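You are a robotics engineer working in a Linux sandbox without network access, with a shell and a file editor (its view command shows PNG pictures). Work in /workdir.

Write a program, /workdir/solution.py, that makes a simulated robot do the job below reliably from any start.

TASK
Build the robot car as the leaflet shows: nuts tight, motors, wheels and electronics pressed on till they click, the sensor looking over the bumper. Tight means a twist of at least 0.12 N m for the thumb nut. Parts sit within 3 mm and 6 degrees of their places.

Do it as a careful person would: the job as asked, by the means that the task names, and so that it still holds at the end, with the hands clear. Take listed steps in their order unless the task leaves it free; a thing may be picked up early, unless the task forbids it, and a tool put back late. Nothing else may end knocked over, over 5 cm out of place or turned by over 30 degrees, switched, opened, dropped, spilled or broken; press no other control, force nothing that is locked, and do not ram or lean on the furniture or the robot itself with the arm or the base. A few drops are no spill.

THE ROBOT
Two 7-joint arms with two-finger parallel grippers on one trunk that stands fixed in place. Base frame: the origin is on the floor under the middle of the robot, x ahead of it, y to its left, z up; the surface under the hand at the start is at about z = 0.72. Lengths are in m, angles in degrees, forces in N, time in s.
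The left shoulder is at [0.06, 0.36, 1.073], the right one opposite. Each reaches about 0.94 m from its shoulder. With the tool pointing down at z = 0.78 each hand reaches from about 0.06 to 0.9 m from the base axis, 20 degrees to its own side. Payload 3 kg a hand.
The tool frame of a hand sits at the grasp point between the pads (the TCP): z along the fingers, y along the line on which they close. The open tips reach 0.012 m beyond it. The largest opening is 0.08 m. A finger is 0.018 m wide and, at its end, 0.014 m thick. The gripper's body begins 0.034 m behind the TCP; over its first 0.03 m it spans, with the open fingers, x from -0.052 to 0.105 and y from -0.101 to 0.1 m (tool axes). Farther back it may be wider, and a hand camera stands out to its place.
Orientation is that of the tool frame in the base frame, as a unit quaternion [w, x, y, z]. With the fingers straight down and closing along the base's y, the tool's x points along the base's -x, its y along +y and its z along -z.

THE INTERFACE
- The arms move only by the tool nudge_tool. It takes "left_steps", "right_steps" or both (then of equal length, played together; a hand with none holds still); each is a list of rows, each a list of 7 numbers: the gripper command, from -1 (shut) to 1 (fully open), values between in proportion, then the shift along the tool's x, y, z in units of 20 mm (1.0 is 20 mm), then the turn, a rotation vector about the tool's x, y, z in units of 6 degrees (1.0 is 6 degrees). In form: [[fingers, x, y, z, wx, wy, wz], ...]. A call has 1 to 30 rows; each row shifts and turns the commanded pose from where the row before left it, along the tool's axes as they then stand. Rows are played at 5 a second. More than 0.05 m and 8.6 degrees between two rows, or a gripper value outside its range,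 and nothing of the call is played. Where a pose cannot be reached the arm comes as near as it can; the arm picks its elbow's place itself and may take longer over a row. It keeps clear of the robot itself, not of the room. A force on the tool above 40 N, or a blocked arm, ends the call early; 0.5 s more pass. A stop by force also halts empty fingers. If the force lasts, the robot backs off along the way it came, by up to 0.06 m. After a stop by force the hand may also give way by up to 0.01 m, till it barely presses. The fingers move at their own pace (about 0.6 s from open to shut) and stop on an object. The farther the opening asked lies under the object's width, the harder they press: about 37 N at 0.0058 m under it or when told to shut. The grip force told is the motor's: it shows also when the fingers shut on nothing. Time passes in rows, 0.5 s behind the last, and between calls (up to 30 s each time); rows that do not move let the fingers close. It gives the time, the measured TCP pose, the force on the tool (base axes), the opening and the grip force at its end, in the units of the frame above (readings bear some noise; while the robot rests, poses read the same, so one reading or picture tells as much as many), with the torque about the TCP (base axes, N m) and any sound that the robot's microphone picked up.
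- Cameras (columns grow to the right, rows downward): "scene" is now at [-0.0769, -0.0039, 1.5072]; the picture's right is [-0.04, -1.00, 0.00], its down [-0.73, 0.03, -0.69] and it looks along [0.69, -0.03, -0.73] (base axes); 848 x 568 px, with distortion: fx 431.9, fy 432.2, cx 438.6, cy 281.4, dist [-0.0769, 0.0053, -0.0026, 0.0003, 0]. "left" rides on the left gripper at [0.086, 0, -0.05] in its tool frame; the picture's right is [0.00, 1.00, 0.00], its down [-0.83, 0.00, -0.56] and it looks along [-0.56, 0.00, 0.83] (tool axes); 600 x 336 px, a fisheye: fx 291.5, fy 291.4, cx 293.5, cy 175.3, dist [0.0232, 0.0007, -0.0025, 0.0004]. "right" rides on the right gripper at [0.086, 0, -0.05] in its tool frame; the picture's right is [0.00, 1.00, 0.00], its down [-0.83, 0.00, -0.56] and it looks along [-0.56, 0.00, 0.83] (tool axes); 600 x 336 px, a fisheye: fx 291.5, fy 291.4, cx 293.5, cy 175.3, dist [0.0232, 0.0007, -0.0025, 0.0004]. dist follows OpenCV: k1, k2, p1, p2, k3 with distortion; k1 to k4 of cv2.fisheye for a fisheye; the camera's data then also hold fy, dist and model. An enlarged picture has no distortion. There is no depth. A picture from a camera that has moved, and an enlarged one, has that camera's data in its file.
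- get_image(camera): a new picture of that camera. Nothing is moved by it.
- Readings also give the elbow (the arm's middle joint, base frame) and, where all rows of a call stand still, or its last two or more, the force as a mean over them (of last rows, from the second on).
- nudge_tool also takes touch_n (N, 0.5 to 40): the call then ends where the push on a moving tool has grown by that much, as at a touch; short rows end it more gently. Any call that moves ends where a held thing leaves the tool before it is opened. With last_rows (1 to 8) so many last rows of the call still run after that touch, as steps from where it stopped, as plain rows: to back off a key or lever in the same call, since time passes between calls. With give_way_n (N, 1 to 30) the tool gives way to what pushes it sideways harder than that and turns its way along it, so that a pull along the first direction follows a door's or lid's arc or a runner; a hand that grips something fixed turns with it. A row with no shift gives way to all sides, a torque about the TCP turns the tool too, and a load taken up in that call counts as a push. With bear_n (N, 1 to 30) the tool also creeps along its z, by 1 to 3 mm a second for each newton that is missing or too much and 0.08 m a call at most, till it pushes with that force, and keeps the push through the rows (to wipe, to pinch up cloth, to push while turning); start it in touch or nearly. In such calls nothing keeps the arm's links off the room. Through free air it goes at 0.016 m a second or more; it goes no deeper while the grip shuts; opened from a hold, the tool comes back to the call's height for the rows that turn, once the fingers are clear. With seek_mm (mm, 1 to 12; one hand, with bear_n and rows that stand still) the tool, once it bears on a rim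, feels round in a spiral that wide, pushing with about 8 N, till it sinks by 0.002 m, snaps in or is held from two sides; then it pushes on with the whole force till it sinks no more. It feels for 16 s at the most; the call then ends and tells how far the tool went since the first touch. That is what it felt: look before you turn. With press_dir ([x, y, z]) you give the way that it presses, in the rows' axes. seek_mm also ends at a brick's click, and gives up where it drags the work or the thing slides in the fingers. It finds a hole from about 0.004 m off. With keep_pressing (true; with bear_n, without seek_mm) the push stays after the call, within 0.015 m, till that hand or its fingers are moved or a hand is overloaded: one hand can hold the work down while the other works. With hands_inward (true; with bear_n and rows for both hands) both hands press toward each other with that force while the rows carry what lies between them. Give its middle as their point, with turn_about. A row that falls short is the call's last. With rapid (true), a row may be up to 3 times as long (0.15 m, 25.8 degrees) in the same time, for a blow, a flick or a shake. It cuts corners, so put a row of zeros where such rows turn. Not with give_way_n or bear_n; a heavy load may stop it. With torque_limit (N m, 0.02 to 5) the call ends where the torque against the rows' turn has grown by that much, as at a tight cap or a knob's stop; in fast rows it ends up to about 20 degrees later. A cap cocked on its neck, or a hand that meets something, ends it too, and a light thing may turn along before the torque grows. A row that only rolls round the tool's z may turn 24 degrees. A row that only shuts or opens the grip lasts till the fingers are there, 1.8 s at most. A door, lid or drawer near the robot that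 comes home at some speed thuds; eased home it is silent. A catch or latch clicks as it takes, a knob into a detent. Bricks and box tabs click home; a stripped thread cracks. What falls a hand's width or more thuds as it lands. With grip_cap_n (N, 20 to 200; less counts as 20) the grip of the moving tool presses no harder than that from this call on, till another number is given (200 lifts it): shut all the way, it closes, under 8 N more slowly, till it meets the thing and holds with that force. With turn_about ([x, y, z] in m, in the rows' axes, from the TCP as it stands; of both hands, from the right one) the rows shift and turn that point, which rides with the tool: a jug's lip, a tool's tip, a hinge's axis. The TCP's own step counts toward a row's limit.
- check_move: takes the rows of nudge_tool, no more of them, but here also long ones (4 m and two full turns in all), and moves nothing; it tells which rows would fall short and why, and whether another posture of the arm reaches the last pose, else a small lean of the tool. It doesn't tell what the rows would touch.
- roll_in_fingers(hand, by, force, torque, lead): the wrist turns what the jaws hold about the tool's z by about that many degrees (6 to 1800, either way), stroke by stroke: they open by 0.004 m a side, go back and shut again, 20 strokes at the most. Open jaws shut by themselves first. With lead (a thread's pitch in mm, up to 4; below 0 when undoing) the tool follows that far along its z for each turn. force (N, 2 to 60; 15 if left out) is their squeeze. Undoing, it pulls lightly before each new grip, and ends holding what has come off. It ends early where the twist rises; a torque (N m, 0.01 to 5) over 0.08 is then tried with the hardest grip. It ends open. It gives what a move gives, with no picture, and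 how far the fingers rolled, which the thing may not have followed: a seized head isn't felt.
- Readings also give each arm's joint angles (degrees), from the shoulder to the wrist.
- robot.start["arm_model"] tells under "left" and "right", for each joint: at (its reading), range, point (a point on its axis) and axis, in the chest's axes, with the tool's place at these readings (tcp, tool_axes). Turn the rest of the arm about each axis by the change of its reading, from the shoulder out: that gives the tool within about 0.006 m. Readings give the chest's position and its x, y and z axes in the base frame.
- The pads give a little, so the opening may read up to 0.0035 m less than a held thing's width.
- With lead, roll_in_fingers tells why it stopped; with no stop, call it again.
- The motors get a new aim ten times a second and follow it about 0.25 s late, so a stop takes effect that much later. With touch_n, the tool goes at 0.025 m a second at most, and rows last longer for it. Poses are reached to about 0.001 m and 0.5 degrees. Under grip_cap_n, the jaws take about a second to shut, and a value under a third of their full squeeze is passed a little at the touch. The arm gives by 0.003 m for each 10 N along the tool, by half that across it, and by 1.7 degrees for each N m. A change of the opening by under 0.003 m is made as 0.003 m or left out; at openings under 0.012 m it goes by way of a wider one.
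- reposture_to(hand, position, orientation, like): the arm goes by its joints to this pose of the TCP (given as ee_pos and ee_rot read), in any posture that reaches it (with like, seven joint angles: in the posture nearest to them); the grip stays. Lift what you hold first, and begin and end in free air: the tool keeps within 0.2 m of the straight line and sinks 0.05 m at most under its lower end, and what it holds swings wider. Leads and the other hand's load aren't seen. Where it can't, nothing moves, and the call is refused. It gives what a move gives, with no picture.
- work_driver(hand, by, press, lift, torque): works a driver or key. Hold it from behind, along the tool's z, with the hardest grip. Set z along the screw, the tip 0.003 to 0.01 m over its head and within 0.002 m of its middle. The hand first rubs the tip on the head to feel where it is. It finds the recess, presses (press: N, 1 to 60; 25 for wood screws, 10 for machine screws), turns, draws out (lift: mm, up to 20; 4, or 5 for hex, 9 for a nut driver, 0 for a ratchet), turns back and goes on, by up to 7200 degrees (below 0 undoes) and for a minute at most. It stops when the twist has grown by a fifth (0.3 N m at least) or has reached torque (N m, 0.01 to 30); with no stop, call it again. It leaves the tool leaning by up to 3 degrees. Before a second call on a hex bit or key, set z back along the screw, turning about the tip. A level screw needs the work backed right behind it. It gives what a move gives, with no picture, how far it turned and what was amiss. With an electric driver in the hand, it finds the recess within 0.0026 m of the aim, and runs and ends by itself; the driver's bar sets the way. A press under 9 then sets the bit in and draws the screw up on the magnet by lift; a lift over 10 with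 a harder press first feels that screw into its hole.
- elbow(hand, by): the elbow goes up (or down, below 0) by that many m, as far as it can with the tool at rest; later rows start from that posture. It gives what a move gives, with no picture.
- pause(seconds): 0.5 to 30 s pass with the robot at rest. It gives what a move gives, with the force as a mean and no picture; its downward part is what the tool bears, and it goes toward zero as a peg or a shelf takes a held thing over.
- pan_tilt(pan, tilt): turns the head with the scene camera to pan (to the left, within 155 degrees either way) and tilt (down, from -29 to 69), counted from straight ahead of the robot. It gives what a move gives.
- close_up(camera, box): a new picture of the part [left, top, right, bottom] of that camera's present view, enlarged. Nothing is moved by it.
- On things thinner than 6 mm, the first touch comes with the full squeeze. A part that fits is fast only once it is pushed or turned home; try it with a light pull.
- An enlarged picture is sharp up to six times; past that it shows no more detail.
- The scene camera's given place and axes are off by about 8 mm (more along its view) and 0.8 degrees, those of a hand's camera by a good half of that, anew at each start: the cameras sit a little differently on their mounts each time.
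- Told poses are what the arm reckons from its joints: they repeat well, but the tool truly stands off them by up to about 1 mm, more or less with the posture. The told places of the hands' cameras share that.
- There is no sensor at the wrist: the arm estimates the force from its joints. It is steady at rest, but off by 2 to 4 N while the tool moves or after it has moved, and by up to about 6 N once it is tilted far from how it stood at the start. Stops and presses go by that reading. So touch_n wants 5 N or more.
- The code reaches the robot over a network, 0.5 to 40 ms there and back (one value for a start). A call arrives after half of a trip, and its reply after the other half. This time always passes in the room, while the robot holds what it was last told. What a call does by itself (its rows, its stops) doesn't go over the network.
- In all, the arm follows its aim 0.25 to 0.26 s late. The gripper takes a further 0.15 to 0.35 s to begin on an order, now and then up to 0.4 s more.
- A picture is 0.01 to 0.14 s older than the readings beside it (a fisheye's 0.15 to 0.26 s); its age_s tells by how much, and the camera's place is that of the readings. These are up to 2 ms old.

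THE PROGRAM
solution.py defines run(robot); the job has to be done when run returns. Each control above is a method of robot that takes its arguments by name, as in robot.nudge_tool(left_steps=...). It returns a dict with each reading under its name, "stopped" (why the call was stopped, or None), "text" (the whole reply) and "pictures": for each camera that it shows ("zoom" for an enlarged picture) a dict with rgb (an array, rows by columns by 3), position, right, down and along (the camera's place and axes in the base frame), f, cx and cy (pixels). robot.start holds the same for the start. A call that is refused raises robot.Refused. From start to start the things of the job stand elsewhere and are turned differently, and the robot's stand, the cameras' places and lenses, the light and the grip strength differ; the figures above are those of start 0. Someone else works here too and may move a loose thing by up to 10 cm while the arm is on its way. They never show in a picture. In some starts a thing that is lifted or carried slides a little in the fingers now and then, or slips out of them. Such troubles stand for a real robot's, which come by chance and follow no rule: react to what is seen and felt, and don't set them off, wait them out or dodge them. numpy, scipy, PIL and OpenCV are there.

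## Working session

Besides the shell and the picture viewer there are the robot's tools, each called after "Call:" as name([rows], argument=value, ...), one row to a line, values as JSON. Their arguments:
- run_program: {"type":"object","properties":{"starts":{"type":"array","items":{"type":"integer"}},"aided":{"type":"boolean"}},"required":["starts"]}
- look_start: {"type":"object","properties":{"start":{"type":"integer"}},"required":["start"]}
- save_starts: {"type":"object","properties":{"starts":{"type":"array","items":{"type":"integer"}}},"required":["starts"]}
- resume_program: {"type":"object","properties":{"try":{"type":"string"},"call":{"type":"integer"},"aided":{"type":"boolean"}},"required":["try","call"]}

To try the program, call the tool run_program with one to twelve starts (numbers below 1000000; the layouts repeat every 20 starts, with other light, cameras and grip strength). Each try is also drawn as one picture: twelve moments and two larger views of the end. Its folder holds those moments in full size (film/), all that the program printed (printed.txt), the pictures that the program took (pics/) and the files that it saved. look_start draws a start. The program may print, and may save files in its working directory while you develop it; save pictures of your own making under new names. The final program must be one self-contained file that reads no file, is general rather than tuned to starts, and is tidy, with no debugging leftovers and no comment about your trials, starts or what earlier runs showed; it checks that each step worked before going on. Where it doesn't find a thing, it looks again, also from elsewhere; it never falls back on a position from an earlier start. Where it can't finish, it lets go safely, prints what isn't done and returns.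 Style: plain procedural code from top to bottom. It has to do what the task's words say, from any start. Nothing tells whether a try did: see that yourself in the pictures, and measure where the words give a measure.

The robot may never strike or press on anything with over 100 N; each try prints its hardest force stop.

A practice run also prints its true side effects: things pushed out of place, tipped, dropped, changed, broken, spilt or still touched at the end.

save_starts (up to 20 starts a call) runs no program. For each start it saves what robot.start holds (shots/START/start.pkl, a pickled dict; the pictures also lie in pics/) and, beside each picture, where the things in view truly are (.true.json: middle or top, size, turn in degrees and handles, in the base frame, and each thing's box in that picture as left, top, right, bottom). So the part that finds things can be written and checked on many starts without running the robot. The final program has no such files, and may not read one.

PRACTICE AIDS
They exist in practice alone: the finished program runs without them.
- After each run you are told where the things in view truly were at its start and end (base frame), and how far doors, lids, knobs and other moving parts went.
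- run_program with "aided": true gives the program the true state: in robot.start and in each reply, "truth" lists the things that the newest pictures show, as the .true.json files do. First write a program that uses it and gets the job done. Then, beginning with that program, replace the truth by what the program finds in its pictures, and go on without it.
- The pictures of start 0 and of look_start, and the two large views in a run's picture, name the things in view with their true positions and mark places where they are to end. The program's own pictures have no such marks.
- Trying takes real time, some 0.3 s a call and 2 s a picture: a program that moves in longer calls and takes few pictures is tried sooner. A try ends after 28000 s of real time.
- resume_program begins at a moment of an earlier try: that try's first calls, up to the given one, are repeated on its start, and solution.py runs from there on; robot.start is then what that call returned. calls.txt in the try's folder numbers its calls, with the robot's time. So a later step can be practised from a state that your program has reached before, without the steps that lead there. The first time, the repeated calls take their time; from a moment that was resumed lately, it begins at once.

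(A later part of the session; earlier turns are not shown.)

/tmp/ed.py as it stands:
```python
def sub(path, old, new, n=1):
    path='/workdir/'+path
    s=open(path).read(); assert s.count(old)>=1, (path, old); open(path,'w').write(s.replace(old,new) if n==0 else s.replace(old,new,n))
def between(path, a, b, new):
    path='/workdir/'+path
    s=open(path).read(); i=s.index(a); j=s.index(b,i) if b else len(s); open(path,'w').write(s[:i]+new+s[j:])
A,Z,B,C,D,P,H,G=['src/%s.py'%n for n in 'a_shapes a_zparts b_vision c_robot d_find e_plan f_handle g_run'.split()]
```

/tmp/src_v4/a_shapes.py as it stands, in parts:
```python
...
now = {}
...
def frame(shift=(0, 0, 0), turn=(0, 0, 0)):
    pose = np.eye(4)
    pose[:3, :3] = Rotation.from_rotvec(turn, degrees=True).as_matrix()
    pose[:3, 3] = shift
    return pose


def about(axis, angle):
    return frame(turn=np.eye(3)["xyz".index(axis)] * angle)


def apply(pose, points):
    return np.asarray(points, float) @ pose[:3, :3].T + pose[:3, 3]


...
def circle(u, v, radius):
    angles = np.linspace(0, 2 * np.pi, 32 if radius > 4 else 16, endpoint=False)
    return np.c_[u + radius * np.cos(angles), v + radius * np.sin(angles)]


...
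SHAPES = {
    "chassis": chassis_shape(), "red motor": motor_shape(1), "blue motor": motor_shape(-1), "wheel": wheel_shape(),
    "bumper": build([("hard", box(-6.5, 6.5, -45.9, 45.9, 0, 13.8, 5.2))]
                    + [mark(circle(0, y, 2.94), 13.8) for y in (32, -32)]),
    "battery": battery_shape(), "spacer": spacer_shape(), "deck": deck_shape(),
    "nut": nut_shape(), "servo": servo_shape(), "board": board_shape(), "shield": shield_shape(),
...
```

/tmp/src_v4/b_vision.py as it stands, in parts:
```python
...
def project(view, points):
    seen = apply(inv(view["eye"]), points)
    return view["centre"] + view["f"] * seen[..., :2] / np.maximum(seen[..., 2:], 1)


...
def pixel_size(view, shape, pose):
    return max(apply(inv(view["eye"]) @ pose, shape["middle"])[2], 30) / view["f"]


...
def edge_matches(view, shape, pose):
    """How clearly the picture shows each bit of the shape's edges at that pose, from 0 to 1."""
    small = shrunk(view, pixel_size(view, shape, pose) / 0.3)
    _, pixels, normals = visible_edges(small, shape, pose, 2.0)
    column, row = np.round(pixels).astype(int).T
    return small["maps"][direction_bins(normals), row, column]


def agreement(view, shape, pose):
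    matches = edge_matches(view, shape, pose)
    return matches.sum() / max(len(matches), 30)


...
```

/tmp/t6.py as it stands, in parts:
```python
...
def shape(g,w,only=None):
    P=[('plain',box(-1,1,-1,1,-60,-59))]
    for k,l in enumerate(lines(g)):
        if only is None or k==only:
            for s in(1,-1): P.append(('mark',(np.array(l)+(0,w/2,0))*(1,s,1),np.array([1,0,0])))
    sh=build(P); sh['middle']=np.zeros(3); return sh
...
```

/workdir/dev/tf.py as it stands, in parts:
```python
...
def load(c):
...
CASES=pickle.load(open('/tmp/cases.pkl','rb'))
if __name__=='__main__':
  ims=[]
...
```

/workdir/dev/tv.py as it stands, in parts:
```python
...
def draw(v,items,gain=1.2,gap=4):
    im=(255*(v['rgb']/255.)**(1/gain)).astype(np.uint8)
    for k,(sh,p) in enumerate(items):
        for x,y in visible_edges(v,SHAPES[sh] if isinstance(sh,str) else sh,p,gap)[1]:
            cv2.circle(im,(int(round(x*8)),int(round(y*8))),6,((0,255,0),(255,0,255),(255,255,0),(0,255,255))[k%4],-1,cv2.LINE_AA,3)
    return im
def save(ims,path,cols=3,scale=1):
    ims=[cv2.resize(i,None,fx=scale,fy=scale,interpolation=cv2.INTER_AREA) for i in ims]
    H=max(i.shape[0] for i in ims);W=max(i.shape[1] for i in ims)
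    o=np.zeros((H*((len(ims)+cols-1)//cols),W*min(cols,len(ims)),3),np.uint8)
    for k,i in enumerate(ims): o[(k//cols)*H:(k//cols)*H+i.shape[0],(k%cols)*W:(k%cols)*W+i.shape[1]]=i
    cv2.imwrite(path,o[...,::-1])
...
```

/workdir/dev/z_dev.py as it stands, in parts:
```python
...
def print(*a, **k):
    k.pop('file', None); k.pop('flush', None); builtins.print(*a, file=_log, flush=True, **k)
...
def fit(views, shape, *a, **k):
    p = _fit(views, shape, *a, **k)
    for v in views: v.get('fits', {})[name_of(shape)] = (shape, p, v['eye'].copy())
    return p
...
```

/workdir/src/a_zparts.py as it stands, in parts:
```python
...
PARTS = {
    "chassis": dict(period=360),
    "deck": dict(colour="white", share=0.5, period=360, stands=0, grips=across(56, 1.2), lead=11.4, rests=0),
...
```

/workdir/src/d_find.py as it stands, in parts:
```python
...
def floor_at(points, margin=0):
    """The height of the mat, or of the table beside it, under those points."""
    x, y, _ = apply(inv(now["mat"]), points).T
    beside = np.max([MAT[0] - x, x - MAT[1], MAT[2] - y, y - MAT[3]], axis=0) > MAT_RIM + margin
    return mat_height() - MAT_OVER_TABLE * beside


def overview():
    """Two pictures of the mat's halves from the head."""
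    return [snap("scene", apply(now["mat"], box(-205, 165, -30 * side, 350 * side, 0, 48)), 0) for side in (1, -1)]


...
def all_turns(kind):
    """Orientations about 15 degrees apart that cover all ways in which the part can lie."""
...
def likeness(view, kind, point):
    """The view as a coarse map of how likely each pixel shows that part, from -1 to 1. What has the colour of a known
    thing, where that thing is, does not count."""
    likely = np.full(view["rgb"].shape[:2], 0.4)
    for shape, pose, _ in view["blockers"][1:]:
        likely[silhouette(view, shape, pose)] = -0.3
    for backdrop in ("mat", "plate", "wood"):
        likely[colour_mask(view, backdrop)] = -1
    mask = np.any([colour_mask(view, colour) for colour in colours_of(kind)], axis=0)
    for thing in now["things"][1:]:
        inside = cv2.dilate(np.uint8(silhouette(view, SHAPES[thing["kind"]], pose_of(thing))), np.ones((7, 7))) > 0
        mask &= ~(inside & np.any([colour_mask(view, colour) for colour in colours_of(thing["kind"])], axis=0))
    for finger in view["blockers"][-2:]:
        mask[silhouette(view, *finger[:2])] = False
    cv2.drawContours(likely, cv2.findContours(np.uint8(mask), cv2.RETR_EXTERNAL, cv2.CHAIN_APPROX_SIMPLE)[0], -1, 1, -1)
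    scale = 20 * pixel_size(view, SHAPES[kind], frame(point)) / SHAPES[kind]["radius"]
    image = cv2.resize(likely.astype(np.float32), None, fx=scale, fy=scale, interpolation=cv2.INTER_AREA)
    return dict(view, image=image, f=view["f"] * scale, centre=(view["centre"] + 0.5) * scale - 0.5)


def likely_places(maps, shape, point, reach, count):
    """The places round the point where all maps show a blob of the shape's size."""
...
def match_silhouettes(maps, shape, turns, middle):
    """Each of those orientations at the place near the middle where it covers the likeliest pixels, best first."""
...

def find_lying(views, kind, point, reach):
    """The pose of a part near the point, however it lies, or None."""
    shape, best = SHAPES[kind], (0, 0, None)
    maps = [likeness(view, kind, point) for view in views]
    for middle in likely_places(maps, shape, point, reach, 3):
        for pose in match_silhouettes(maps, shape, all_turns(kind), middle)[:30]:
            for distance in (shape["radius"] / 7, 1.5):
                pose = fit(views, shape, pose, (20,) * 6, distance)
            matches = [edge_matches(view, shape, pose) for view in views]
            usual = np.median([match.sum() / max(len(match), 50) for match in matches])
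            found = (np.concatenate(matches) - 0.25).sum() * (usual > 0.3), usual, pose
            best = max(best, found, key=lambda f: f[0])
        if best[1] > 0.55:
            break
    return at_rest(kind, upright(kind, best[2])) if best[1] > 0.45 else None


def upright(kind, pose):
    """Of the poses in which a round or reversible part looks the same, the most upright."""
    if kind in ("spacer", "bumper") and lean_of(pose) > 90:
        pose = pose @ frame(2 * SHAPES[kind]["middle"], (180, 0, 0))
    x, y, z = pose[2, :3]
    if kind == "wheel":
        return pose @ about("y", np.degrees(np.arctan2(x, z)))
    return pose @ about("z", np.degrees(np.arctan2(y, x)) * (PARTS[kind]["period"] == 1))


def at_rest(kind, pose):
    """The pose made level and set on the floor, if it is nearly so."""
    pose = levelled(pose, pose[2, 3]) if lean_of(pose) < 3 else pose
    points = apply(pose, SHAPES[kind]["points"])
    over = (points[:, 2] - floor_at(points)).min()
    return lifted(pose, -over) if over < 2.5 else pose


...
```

```bash
cd /workdir; cat > /tmp/t1.py <<'E'
exec(open('/workdir/dev/tf.py').read().split("if __name__")[0])
c=next(c for c in CASES if c['name']==sys.argv[1])
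kind,V,point=load(c); shape=SHAPES[kind]; car=now['things'][0]['pose']; reach=50+shape['radius']/2
maps=[likeness(v,kind,point) for v in V]
ims=[]
for middle in likely_places(maps,shape,point,reach,3):
    res=[]
    for i,pose in enumerate(match_silhouettes(maps,shape,all_turns(kind),middle)[:30]):
        p0=pose
        for distance in (shape['radius']/7,1.5): pose=fit(V,shape,pose,(20,)*6,distance)
        m=[edge_matches(v,shape,pose) for v in V]; us=[x.sum()/max(len(x),50) for x in m]
        res.append(((np.concatenate(m)-.25).sum(),i,us,[len(x) for x in m],pose,p0))
    res.sort(key=lambda r:-r[0])
    print('place',apply(inv(car),middle).round())
    for r in res[:3]: print('  ',round(r[0]),r[1],np.round(r[2],2),r[3],apply(inv(car)@r[4],shape['middle']).round(),r[4][2,:3].round(2))
    if not ims:
        for v in V:
            im=draw(v,[(kind,res[0][4])]); c0=project(v,apply(res[0][4],shape['middle'])); R=int(2*shape['radius']/pixel_size(v,shape,res[0][4]))
            ims.append(cv2.resize(cv2.getRectSubPix(im,(2*R,2*R),tuple(map(float,c0))),(400,400)))
save(ims,sys.argv[2],3)
E
python /tmp/t1.py 038.78.0379 /tmp/s1.png & python /tmp/t1.py 038.73.0605 /tmp/s2.png; wait; python -c "
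from PIL import Image
a,b=Image.open('/tmp/s1.png'),Image.open('/tmp/s2.png'); c=Image.new('RGB',(a.width,a.height+b.height)); c.paste(a,(0,0)); c.paste(b,(0,a.height)); c.save('/tmp/s.png')"
```

```text
place [-90.  19.  26.]
   38 29 [0.35 0.27 0.4 ] [128, 189, 137] [-91.  18.  22.] [-0.37  0.04  0.93]
   34 28 [0.47 0.29 0.28] [103, 186, 144] [-90.  19.  22.] [-0.65  0.05  0.76]
   17 24 [0.34 0.28 0.2 ] [201, 290, 174] [-89.  18.  23.] [-0.69 -0.02 -0.73]
place [-96.  16.  17.]
   42 13 [0.52 0.32 0.23] [116, 188, 145] [-91.  18.  22.] [-0.69  0.02  0.72]
   34 23 [0.5  0.25 0.27] [122, 184, 144] [-90.  19.  22.] [-0.66 -0.06  0.75]
   29 6 [0.33 0.24 0.41] [128, 187, 124] [-91.  18.  22.] [-0.4   0.03  0.91]
place [-84.  16.  17.]
   43 2 [0.38 0.27 0.42] [127, 189, 139] [-91.  18.  22.] [-0.37  0.06  0.93]
   26 19 [0.3  0.24 0.44] [129, 186, 116] [-91.  19.  22.] [-0.36  0.18  0.92]
   12 12 [0.31 0.27 0.21] [208, 292, 176] [-90.  18.  23.] [-0.69 -0.03 -0.73]
place [-10. -32.  23.]
   33 13 [0.34 0.28 0.21] [377, 443, 355] [  1. -30.  37.] [ 0.62  0.27 -0.74]
   3 24 [0.21 0.33 0.2 ] [445, 459, 336] [ -4. -30.  36.] [-0.62 -0.34 -0.71]
   -12 5 [0.22 0.3  0.17] [392, 455, 258] [ -4. -29.  34.] [ 0.63  0.33 -0.7 ]
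place [ -1. -38. -10.]
   -49 4 [0. 0. 0.] [34, 140, 22] [-11. -32.  11.] [ 0.59  0.06 -0.81]
   -51 26 [0.02 0.05 0.  ] [59, 140, 42] [ -9. -25.  15.] [ 0.42  0.25 -0.87]
   -57 22 [0.   0.   0.02] [48, 167, 16] [-12. -33.  12.] [-0.6  -0.08 -0.8 ]
place [ 26. -32.  17.]
   -22 17 [0.26 0.21 0.16] [508, 369, 157] [  5. -32.  21.] [-0.84 -0.47 -0.26]
   -49 25 [0.14 0.26 0.22] [400, 338, 339] [  2. -32.  37.] [-0.61 -0.28 -0.74]
   -88 5 [0.15 0.19 0.14] [421, 389, 204] [  6. -33.  25.] [-0.79 -0.22 -0.57]
```

View /tmp/s.png

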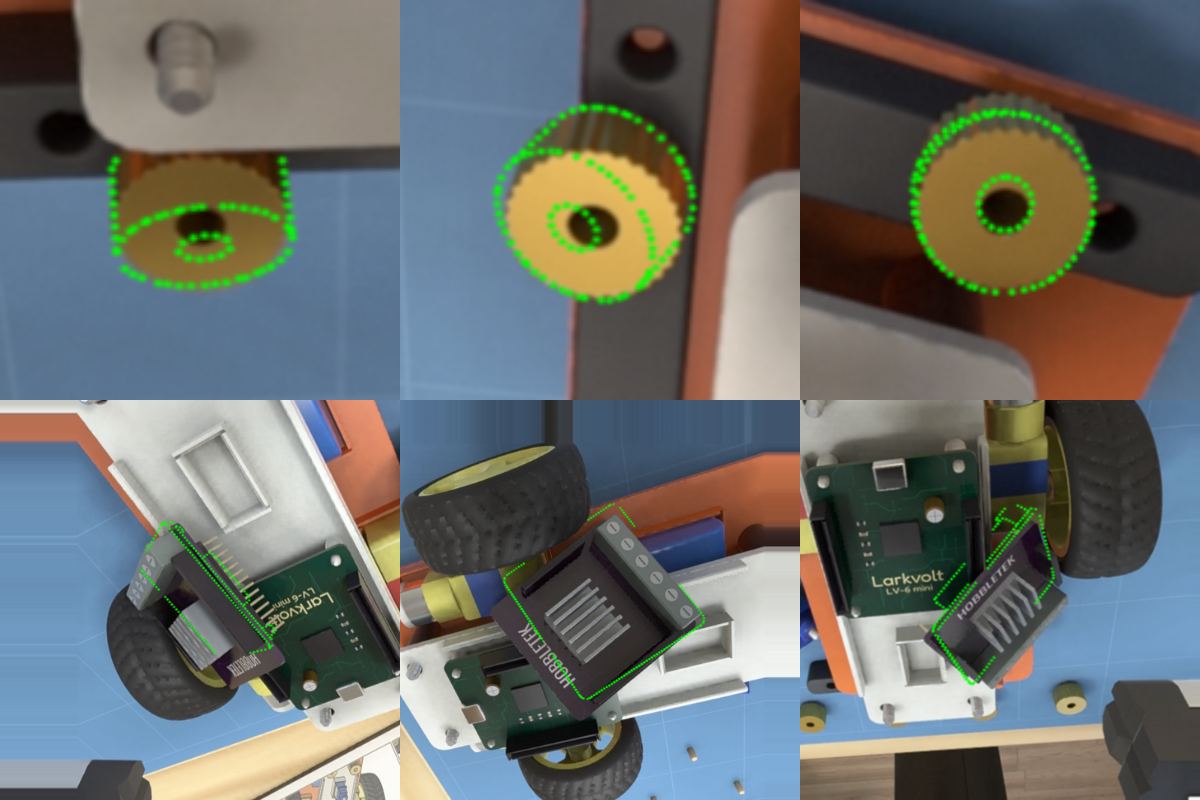

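```bash
cd /workdir; cat > /tmp/e.py <<'E'
exec(open('/tmp/ed.py').read())
between(D,'def find_lying(','def upright(','''def fit_freely(views, shape, pose):
    """The fit from that pose, as (how much of the shape's edges shows, their usual agreement, the pose)."""
    for distance in (shape["radius"] / 7, 1.5):
        pose = fit(views, shape, pose, (20,) * 6, distance)
    matches = [edge_matches(view, shape, pose) for view in views]
    usual = np.median([match.sum() / max(len(match), 50) for match in matches])
    return (np.concatenate(matches) - 0.25).sum() * (usual > 0.25), usual, pose


def find_lying(views, kind, point, reach):
    """The pose of a part near the point, however it lies, or None. Each good fit is also tried flipped and tilted."""
    shape, found = SHAPES[kind], []
    maps = [likeness(view, kind, point) for view in views]
    others = [about(axis, angle) for axis in "xyz" for angle in (0, -25, 25, -90, 90, 180)][::-1][:-1]

    def best_of(poses):
        return max((fit_freely(views, shape, pose) for pose in poses), key=lambda f: f[0])

    for middle in likely_places(maps, shape, point, reach, 3):
        best = best_of(match_silhouettes(maps, shape, all_turns(kind), middle)[:25])
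        for _ in range(2 * (best[0] > 0)):
            centred = best[2] @ frame(shape["middle"])
            best = best_of(centred @ turn @ frame(-shape["middle"]) for turn in others)
        found.append(best)
        if best[1] > 0.55:
            break
    _, usual, pose = max(found, key=lambda f: f[0])
    return at_rest(kind, upright(kind, pose)) if usual > 0.45 else None


''')
sub(D,'''    others = [about(axis, angle) for axis in "xyz" for angle in (0, -25, 25, -90, 90, 180)][::-1][:-1]
''','''    others = [np.eye(4)] + [about(axis, angle) for axis in "xyz" for angle in (-25, 25, -90, 90, 180)]
''')
E
python /tmp/e.py; sed -n '/^def fit_freely/,/^def upright/p' src/d_find.py | tail -8
(python dev/tf.py '038.78.0379|038.78.0590|038.78.0681|038.73.0520|038.73.0526' > /tmp/o1.txt &  python dev/tf.py '038.73.06(05|21|49)|038.73.0498' > /tmp/o2.txt; wait); cat /tmp/o1.txt /tmp/o2.txt
```

```text
        found.append(best)
        if best[1] > 0.55:
            break
    _, usual, pose = max(found, key=lambda f: f[0])
    return at_rest(kind, upright(kind, pose)) if usual > 0.45 else None


def upright(kind, pose):
038.73.0520 servo near [-19. 131.] NONE 53s
038.73.0526 servo near [-86. 104.] at [-54.  64. -13.] up [ 0.  -0.7  0.7] [0.37, 0.38, 0.41] 65s
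038.78.0379 nut near [-65.  17.] at [-91.  18.  20.] up [0.1 0.  1. ] [0.62, 0.56, 0.54] 21s
038.78.0590 board near [  -2. -118.] at [   4. -119.  -23.] up [0. 0. 1.] [0.68, 0.7, 0.59] 25s
038.78.0681 sensor near [-64.  98.] at [-65. 100. -13.] up [0. 0. 1.] [0.53, 0.48, 0.58] 26s
038.73.0498 servo near [-40.  45.] NONE 51s
038.73.0605 shield near [33.  2.] NONE 66s
038.73.0621 shield near [ 78. -18.] NONE 48s
038.73.0649 shield near [-34. -65.] NONE 72s
```

```bash
cd /workdir; cat > /tmp/t1.py <<'E'
exec(open('/workdir/dev/tf.py').read().split("if __name__")[0])
c=next(c for c in CASES if c['name']==sys.argv[1])
kind,V,point=load(c); shape=SHAPES[kind]; car=now['things'][0]['pose']; reach=50+shape['radius']/2
res=[]; _ff=fit_freely
def fit_freely(*a):
    r=_ff(*a); res.append(r); return r
find_lying(V,kind,point,reach); res.sort(key=lambda r:-r[0]); ims=[]
for r in res[:5]: print('  ',round(r[0]),round(r[1],2),[round(agreement(v,shape,r[2]),2) for v in V],apply(inv(car)@r[2],shape['middle']).round(),r[2][2,:3].round(2))
p=res[0][2]
for v in V:
    im=draw(v,[(kind,p)]); c0=project(v,apply(p,shape['middle'])); R=int(1.5*shape['radius']/pixel_size(v,shape,p))
    ims.append(cv2.resize(cv2.getRectSubPix(im,(2*R,2*R),tuple(map(float,c0))),(400,400)))
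save(ims,sys.argv[2],3)
E
python /tmp/t1.py 038.73.0526 /tmp/s1.png & python /tmp/t1.py 038.73.0605 /tmp/s2.png; wait; python -c "
from PIL import Image
a,b=Image.open('/tmp/s1.png'),Image.open('/tmp/s2.png'); c=Image.new('RGB',(a.width,a.height+b.height)); c.paste(a,(0,0)); c.paste(b,(0,a.height)); c.save('/tmp/s.png')"
```

```text
   208 0.51 [np.float32(0.41), np.float32(0.52), np.float32(0.51)] [-54.  64. -12.] [ 0.01 -0.73  0.68]
   207 0.51 [np.float32(0.4), np.float32(0.51), np.float32(0.51)] [-54.  64. -12.] [ 0.01 -0.73  0.68]
   207 0.51 [np.float32(0.4), np.float32(0.51), np.float32(0.51)] [-54.  64. -12.] [ 0.01 -0.73  0.68]
   207 0.51 [np.float32(0.4), np.float32(0.51), np.float32(0.51)] [-54.  64. -12.] [ 0.01 -0.73  0.68]
   207 0.51 [np.float32(0.4), np.float32(0.51), np.float32(0.51)] [-54.  64. -12.] [ 0.01 -0.73  0.68]
   33 0.28 [np.float32(0.34), np.float32(0.28), np.float32(0.21)] [  1. -30.  37.] [ 0.62  0.27 -0.74]
   30 0.28 [np.float32(0.32), np.float32(0.28), np.float32(0.16)] [  1. -30.  38.] [-0.84 -0.31 -0.45]
   23 0.27 [np.float32(0.31), np.float32(0.27), np.float32(0.23)] [  1. -30.  38.] [-0.61 -0.28 -0.74]
   21 0.27 [np.float32(0.33), np.float32(0.27), np.float32(0.2)] [  1. -30.  38.] [ 0.61  0.27 -0.75]
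   20 0.26 [np.float32(0.3), np.float32(0.26), np.float32(0.23)] [  1. -30.  38.] [-0.6  -0.28 -0.75]
```

View /tmp/s.png

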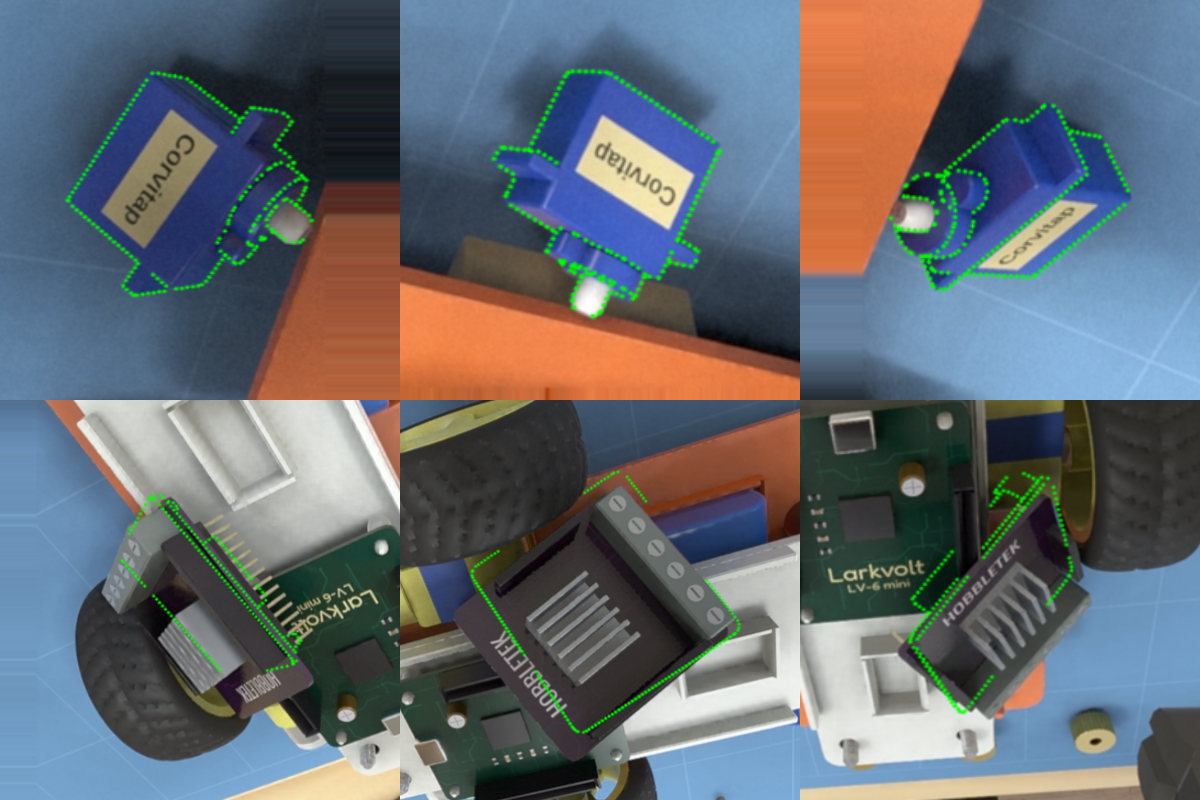

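```bash
cd /workdir; cat > /tmp/t2.py <<'E'
exec(open('/workdir/dev/tf.py').read().split("if __name__")[0])
c=next(c for c in CASES if c['name']==sys.argv[1])
kind,V,point=load(c); shape=SHAPES[kind]; car=now['things'][0]['pose']; reach=50+shape['radius']/2
maps=[likeness(v,kind,point) for v in V]
middle=next(likely_places(maps,shape,point,reach,3)); print(apply(inv(car),middle))
P=match_silhouettes(maps,shape,all_turns(kind),middle)
for i,p in enumerate(P[:12]): print(i,apply(inv(car)@p,shape['middle']).round(),p[2,:3].round(2),p[:3,2].round(2))
ims=[]
for m,v in zip(maps,V):
    im=np.dstack([((m['image']+1)*127).astype(np.uint8)]*3); k=400/max(im.shape[:2]); im=cv2.resize(im,None,fx=k,fy=k,interpolation=cv2.INTER_NEAREST)
    for x,y in project(m,apply(P[0],shape['points'])): cv2.circle(im,(int((x+.5)*k),int((y+.5)*k)),1,(255,0,0),-1)
    ims.append(im)
for v in V: k=400/max(v['rgb'].shape[:2]); ims.append(cv2.resize(v['rgb'],None,fx=k,fy=k,interpolation=cv2.INTER_AREA))
save(ims,'/tmp/s.png',3)
E
python /tmp/t2.py 038.73.0605
```

```text
[-10.45 -32.19  23.  ]
0 [ -4. -30.  32.] [ 0.51  0.51 -0.69] [ 0.    0.72 -0.69]
1 [ -2. -32.  29.] [-0.72 -0.42 -0.55] [-0.18  0.82 -0.55]
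2 [ -6. -28.  25.] [ 0.67 -0.39  0.63] [ 0.22 -0.75  0.63]
3 [ -2. -32.  29.] [ 0.59  0.59 -0.55] [-0.18  0.82 -0.55]
4 [ -2. -32.  29.] [ 0.44  0.77 -0.46] [ 0.12  0.88 -0.46]
5 [ -4. -30.  32.] [ 0.62  0.36 -0.69] [ 0.    0.72 -0.69]
6 [ -4. -30.  32.] [ 0.36  0.62 -0.69] [ 0.    0.72 -0.69]
7 [ -8. -28.  27.] [ 0.75 -0.2   0.63] [ 0.22 -0.75  0.63]
8 [ -4. -30.  32.] [-0.49  0.49  0.72] [-0.04 -0.7   0.72]
9 [  2. -30.  34.] [-0.81 -0.22 -0.55] [-0.18  0.82 -0.55]
10 [ -4. -30.  32.] [ 0.49 -0.49  0.72] [-0.04 -0.7   0.72]
11 [ -4. -30.  32.] [-0.51 -0.51 -0.69] [ 0.    0.72 -0.69]
```

View /tmp/s.png

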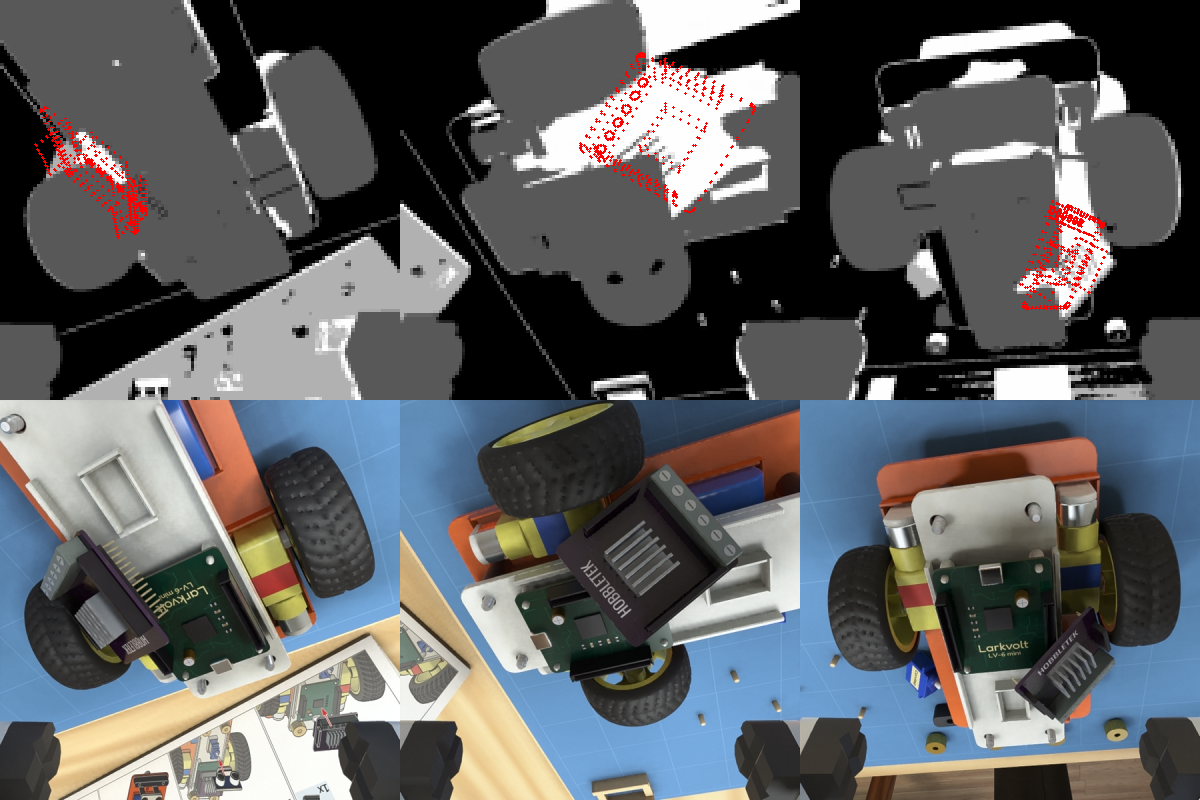

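```bash
cd /workdir; grep -v NONE /tmp/f_before.txt | cut -d' ' -f1 > /tmp/found.txt; wc -l /tmp/found.txt; A=$(awk 'NR%2==1' /tmp/found.txt | paste -sd'|'); B=$(awk 'NR%2==0' /tmp/found.txt | paste -sd'|'); (python dev/tf.py "$A" > /tmp/o1.txt & python dev/tf.py "$B" > /tmp/o2.txt; wait); sort /tmp/o1.txt /tmp/o2.txt > /tmp/f_after.txt; for n in $(cat /tmp/found.txt); do echo "$(grep $n /tmp/f_before.txt | sed 's/near \[[^]]*\]//') || $(grep $n /tmp/f_after.txt | sed 's/.*near \[[^]]*\]//')"; done
```

```text
27 /tmp/found.txt
030.72.0102 blue motor  at [ 43. -38.  21.] up [-0.2 -1.   0.2] [0.6, 0.63, 0.58] 30s ||  at [ 43. -39.  20.] up [-0.1 -1.   0.3] [0.67, 0.67, 0.72] 29s
030.72.0120 blue motor  at [  63. -143.  -12.] up [-0. -1.  0.] [0.56, 0.64, 0.67] 23s ||  at [  63. -144.  -12.] up [ 0. -1.  0.] [0.66, 0.67, 0.67] 23s
030.72.0141 blue motor  at [  69. -168.  -17.] up [0. 0. 1.] [0.61, 0.68, 0.46] 24s ||  at [  69. -168.  -17.] up [0. 0. 1.] [0.63, 0.69, 0.37] 21s
030.72.0193 wheel  at [28. 84.  6.] up [0.  0.6 0.8] [0.76, 0.83, 0.65] 18s ||  at [28. 84.  6.] up [-0.   0.7  0.8] [0.77, 0.83, 0.72] 21s
030.72.0263 wheel  at [28. 85.  3.] up [0.  0.6 0.8] [0.4, 0.29, 0.44] 17s ||  at [28. 84.  3.] up [-0.   0.6  0.8] [0.44, 0.42, 0.49] 23s
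030.72.0314 wheel  at [30. 88.  9.] up [-0.  -0.5  0.9] [0.3, 0.61, 0.58] 9s ||  at [29. 86. 10.] up [-0.   0.4  0.9] [0.62, 0.57, 0.58] 13s
030.76.0081 red motor  at [ 60.  95. -17.] up [0. 0. 1.] [0.77, 0.78, 0.75] 18s ||  at [ 59.  96. -17.] up [0. 0. 1.] [0.76, 0.78, 0.76] 24s
030.76.0193 wheel  at [ 27. -72.   5.] up [0. 0. 1.] [0.81, 0.49, 0.66] 12s ||  at [ 27. -73.   5.] up [0. 0. 1.] [0.72, 0.74, 0.78] 21s
030.76.0246 bumper  at [-116.  102.  -21.] up [-1. -0.  0.] [0.86, 0.85, 0.78] 12s ||  at [-116.  102.  -21.] up [1. 0. 0.] [0.87, 0.85, 0.78] 14s
035.76.0256 bumper  at [-116.  102.  -21.] up [-1.  0.  0.] [0.86, 0.85, 0.78] 12s ||  at [-116.  102.  -21.] up [-1.  0.  0.] [0.87, 0.85, 0.78] 19s
035.76.0280 bumper  at [-154.  161.  -21.] up [0. 0. 1.] [0.58, 0.52, 0.54] 12s ||  at [-155.  159.  -21.] up [0. 0. 1.] [0.65, 0.44, 0.52] 14s
035.76.0329 battery  at [ 25. 128. -18.] up [0. 0. 1.] [0.7, 0.71, 0.79] 14s ||  at [ 24. 127. -18.] up [0. 0. 1.] [0.76, 0.67, 0.63] 16s
035.76.0405 spacer  at [ 65. 102. -15.] up [0. 0. 1.] [0.79, 0.82, 0.82] 6s ||  at [ 65. 102. -15.] up [0. 0. 1.] [0.78, 0.84, 0.74] 9s
035.76.0475 spacer  at [-68.  28.  13.] up [0. 0. 1.] [0.48, 0.84, 0.64] 16s ||  at [-68.  28.  13.] up [0. 0. 1.] [0.55, 0.84, 0.64] 10s
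035.76.0560 deck  at [ -33. -159.   -2.] up [-0.   0.1  1. ] [0.59, 0.66, 0.7] 31s ||  at [ -34. -159.   -2.] up [-0.   0.1  1. ] [0.59, 0.69, 0.71] 34s
037.73.0156 wheel  at [29. 97.  5.] up [0. 0. 1.] [0.56, 0.62, 0.51] 13s ||  at [29. 98.  5.] up [0. 0. 1.] [0.73, 0.54, 0.55] 19s
037.73.0208 wheel  at [ 65. 178. -14.] up [ 0. -1.  0.] [0.75, 0.78, 0.41] 18s ||  at [ 65. 178. -15.] up [ 0. -1.  0.] [0.51, 0.86, 0.39] 39s
037.73.0226 wheel  at [ 73. 123.   5.] up [0. 0. 1.] [0.72, 0.53, 0.39] 10s ||  at [ 72. 123.   5.] up [0. 0. 1.] [0.65, 0.63, 0.23] 14s
037.77.0333 nut  at [ 94. 162. -23.] up [0. 0. 1.] [0.4, 0.34, 0.21] 6s ||  at [ 93. 162. -23.] up [0. 0. 1.] [0.49, 0.33, 0.45] 6s
037.77.0578 nut  at [-112.   18.  -23.] up [ 0. -0. -1.] [0.52, 0.71, 0.31] 22s ||  at [-111.   18.  -23.] up [ 0.  0. -1.] [0.56, 0.74, 0.55] 9s
038.73.0060 red motor  at [ 50.  70. -17.] up [0. 0. 1.] [0.6, 0.71, 0.43] 26s ||  at [ 49.  61. -12.] up [-0.  -1.   0.1] [0.19, 0.17, 0.06] 48s
038.73.0141 wheel  at [32. 96.  5.] up [0. 0. 1.] [0.8, 0.61, 0.73] 16s ||  at [33. 95.  5.] up [0. 0. 1.] [0.41, 0.64, 0.65] 17s
038.73.0198 wheel  at [  45. -157.    5.] up [0. 0. 1.] [0.81, 0.7, 0.84] 12s ||  at [  46. -157.    5.] up [0. 0. 1.] [0.82, 0.62, 0.84] 21s
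038.73.0250 bumper  at [-107.   25.  -21.] up [0. 0. 1.] [0.7, 0.72, 0.67] 14s ||  at [-106.   24.  -21.] up [0. 0. 1.] [0.78, 0.73, 0.74] 13s
038.73.0520 servo  at [-54.  65. -13.] up [ 0.  -0.7  0.7] [0.35, 0.31, 0.35] 69s ||  NONE 59s
038.78.0590 board  at [   5. -119.  -23.] up [0. 0. 1.] [0.59, 0.66, 0.57] 16s ||  at [   4. -119.  -23.] up [0. 0. 1.] [0.68, 0.7, 0.59] 22s
038.78.0681 sensor  at [-64.  99. -13.] up [0. 0. 1.] [0.49, 0.44, 0.64] 15s ||  at [-65. 100. -13.] up [0. 0. 1.] [0.53, 0.48, 0.58] 23s
```

```bash
cd /workdir; python /tmp/t1.py 038.73.0060 /tmp/s1.png & python /tmp/t2.py 038.73.0060 | head -5; wait; python -c "
from PIL import Image
a,b=Image.open('/tmp/s1.png'),Image.open('/tmp/s.png'); c=Image.new('RGB',(a.width,a.height+400)); c.paste(a,(0,0)); c.paste(b,(0,a.height)); c.save('/tmp/s.png')"
```

```text
[ 41.86  54.67 -13.  ]
0 [ 53.  61. -17.] [ 0.67  0.67 -0.32] [-0.08  0.95 -0.32]
1 [ 55.  59. -22.] [-0.67  0.67  0.34] [-0.14 -0.93  0.34]
2 [ 44.  57. -29.] [ 0.47 -0.81  0.34] [-0.14 -0.93  0.34]
3 [ 55.  59. -20.] [-0.47  0.81  0.34] [-0.14 -0.93  0.34]
   384 0.54 [np.float32(0.49), np.float32(0.54), np.float32(0.66)] [ 49.  61. -22.] [-0.   -1.    0.07]
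   384 0.53 [np.float32(0.49), np.float32(0.53), np.float32(0.66)] [ 49.  61. -22.] [-0.   -1.    0.07]
   383 0.53 [np.float32(0.49), np.float32(0.53), np.float32(0.66)] [ 49.  61. -22.] [ 0.   -1.    0.07]
   377 0.56 [np.float32(0.46), np.float32(0.56), np.float32(0.66)] [ 49.  62. -22.] [-0.01 -1.    0.08]
   372 0.55 [np.float32(0.47), np.float32(0.55), np.float32(0.65)] [ 49.  61. -22.] [-0.01 -1.    0.07]
```

View /tmp/s.png

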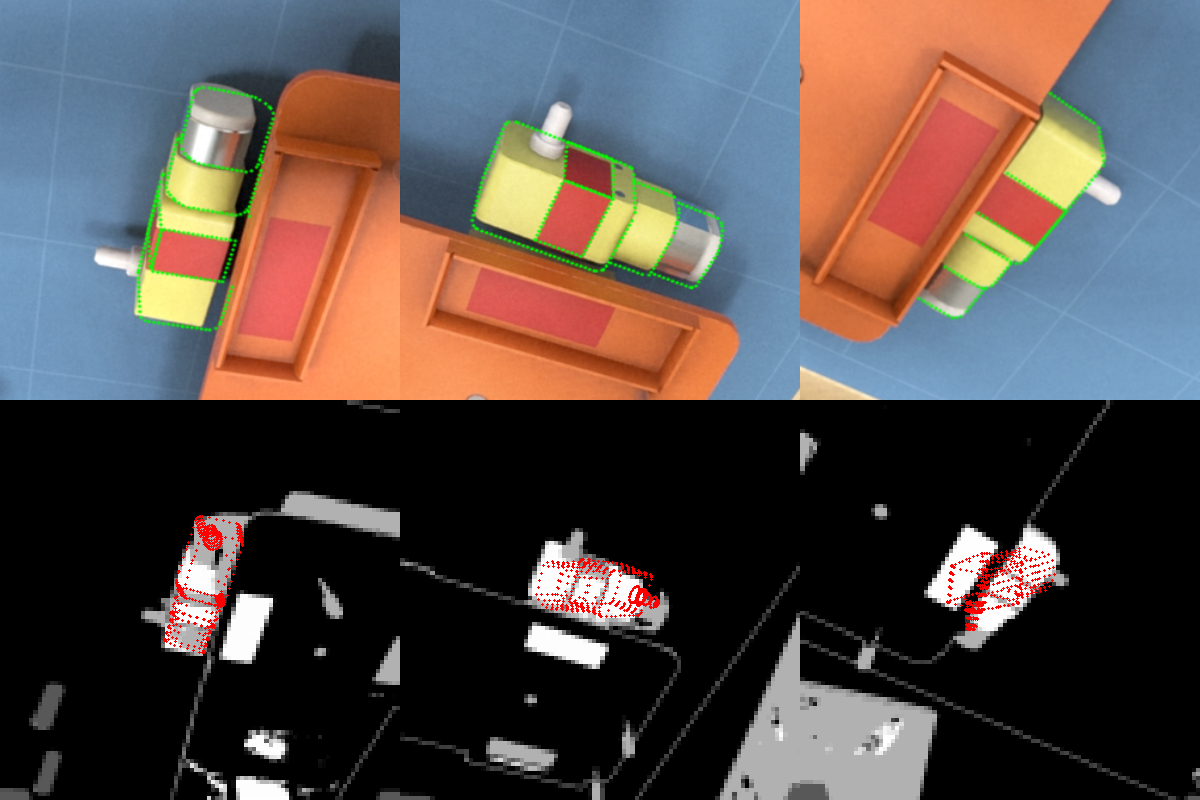

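```bash
cd /workdir; cat > /tmp/e.py <<'E'
exec(open('/tmp/ed.py').read())
sub(D,'''    return (np.concatenate(matches) - 0.25).sum() * (usual > 0.25), usual, pose
''','''    possible = usual > 0.25 and over_floor(shape, pose) > -4
    return (np.concatenate(matches) - 0.25).sum() * possible, usual * possible, pose
''')
sub(D,'''            centred = best[2] @ frame(shape["middle"])
            best = best_of(centred @ turn @ frame(-shape["middle"]) for turn in others)
''','''            best = best_of(best[2] @ pivot @ turn @ inv(pivot) for turn in others)
''')
sub(D,'''    shape, found = SHAPES[kind], []
    maps =''','''    shape, found, pivot = SHAPES[kind], [], frame(SHAPES[kind]["points"].mean(0))
    maps =''')
sub(D,'''    points = apply(pose, SHAPES[kind]["points"])
    over = (points[:, 2] - floor_at(points)).min()
''','''    over = over_floor(SHAPES[kind], pose)
''')
sub(D,'''def overview():''','''def over_floor(shape, pose):
    points = apply(pose, shape["points"])
    return (points[:, 2] - floor_at(points)).min()


def overview():''')
sub(D,'''    for thing in now["things"][1:]:
        inside = cv2''','''    for thing in now["things"]:
        inside = cv2''')
sub(Z,'"chassis": dict(period=360),','"chassis": dict(colour="red", also="blue", period=360),')
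E
python /tmp/e.py; (python dev/tf.py '038.73.0060|030.72.0102|030.72.0141|038.73.0526' > /tmp/o1.txt &  python dev/tf.py '030.76.0081|037.73.0208|035.76.0329|037.77.0333|038.78.0379|038.73.0520' > /tmp/o2.txt; wait); cat /tmp/o1.txt /tmp/o2.txt
```

```text
030.72.0102 blue motor near [ 50. -46.] at [ 43. -39.  20.] up [-0.2 -1.   0.2] [0.66, 0.67, 0.71] 32s
030.72.0141 blue motor near [  70. -169.] at [  69. -168.  -17.] up [0. 0. 1.] [0.63, 0.69, 0.37] 29s
038.73.0060 red motor near [50. 63.] at [ 50.  68. -17.] up [0. 0. 1.] [0.38, 0.72, 0.69] 24s
038.73.0526 servo near [-86. 104.] at [-54.  64. -13.] up [ 0.  -0.7  0.7] [0.37, 0.38, 0.41] 67s
030.76.0081 red motor near [55. 72.] at [ 59.  96. -17.] up [0. 0. 1.] [0.76, 0.78, 0.76] 32s
035.76.0329 battery near [ 25. 128.] at [ 24. 127. -18.] up [0. 0. 1.] [0.76, 0.67, 0.63] 20s
037.73.0208 wheel near [ 69. 171.] at [ 65. 178. -15.] up [ 0. -1.  0.] [0.51, 0.86, 0.39] 39s
037.77.0333 nut near [ 94. 163.] at [ 93. 162. -23.] up [0. 0. 1.] [0.48, 0.31, 0.45] 9s
038.73.0520 servo near [-19. 131.] NONE 79s
038.78.0379 nut near [-65.  17.] at [-91.  18.  20.] up [0.1 0.  1. ] [0.61, 0.58, 0.55] 21s
```

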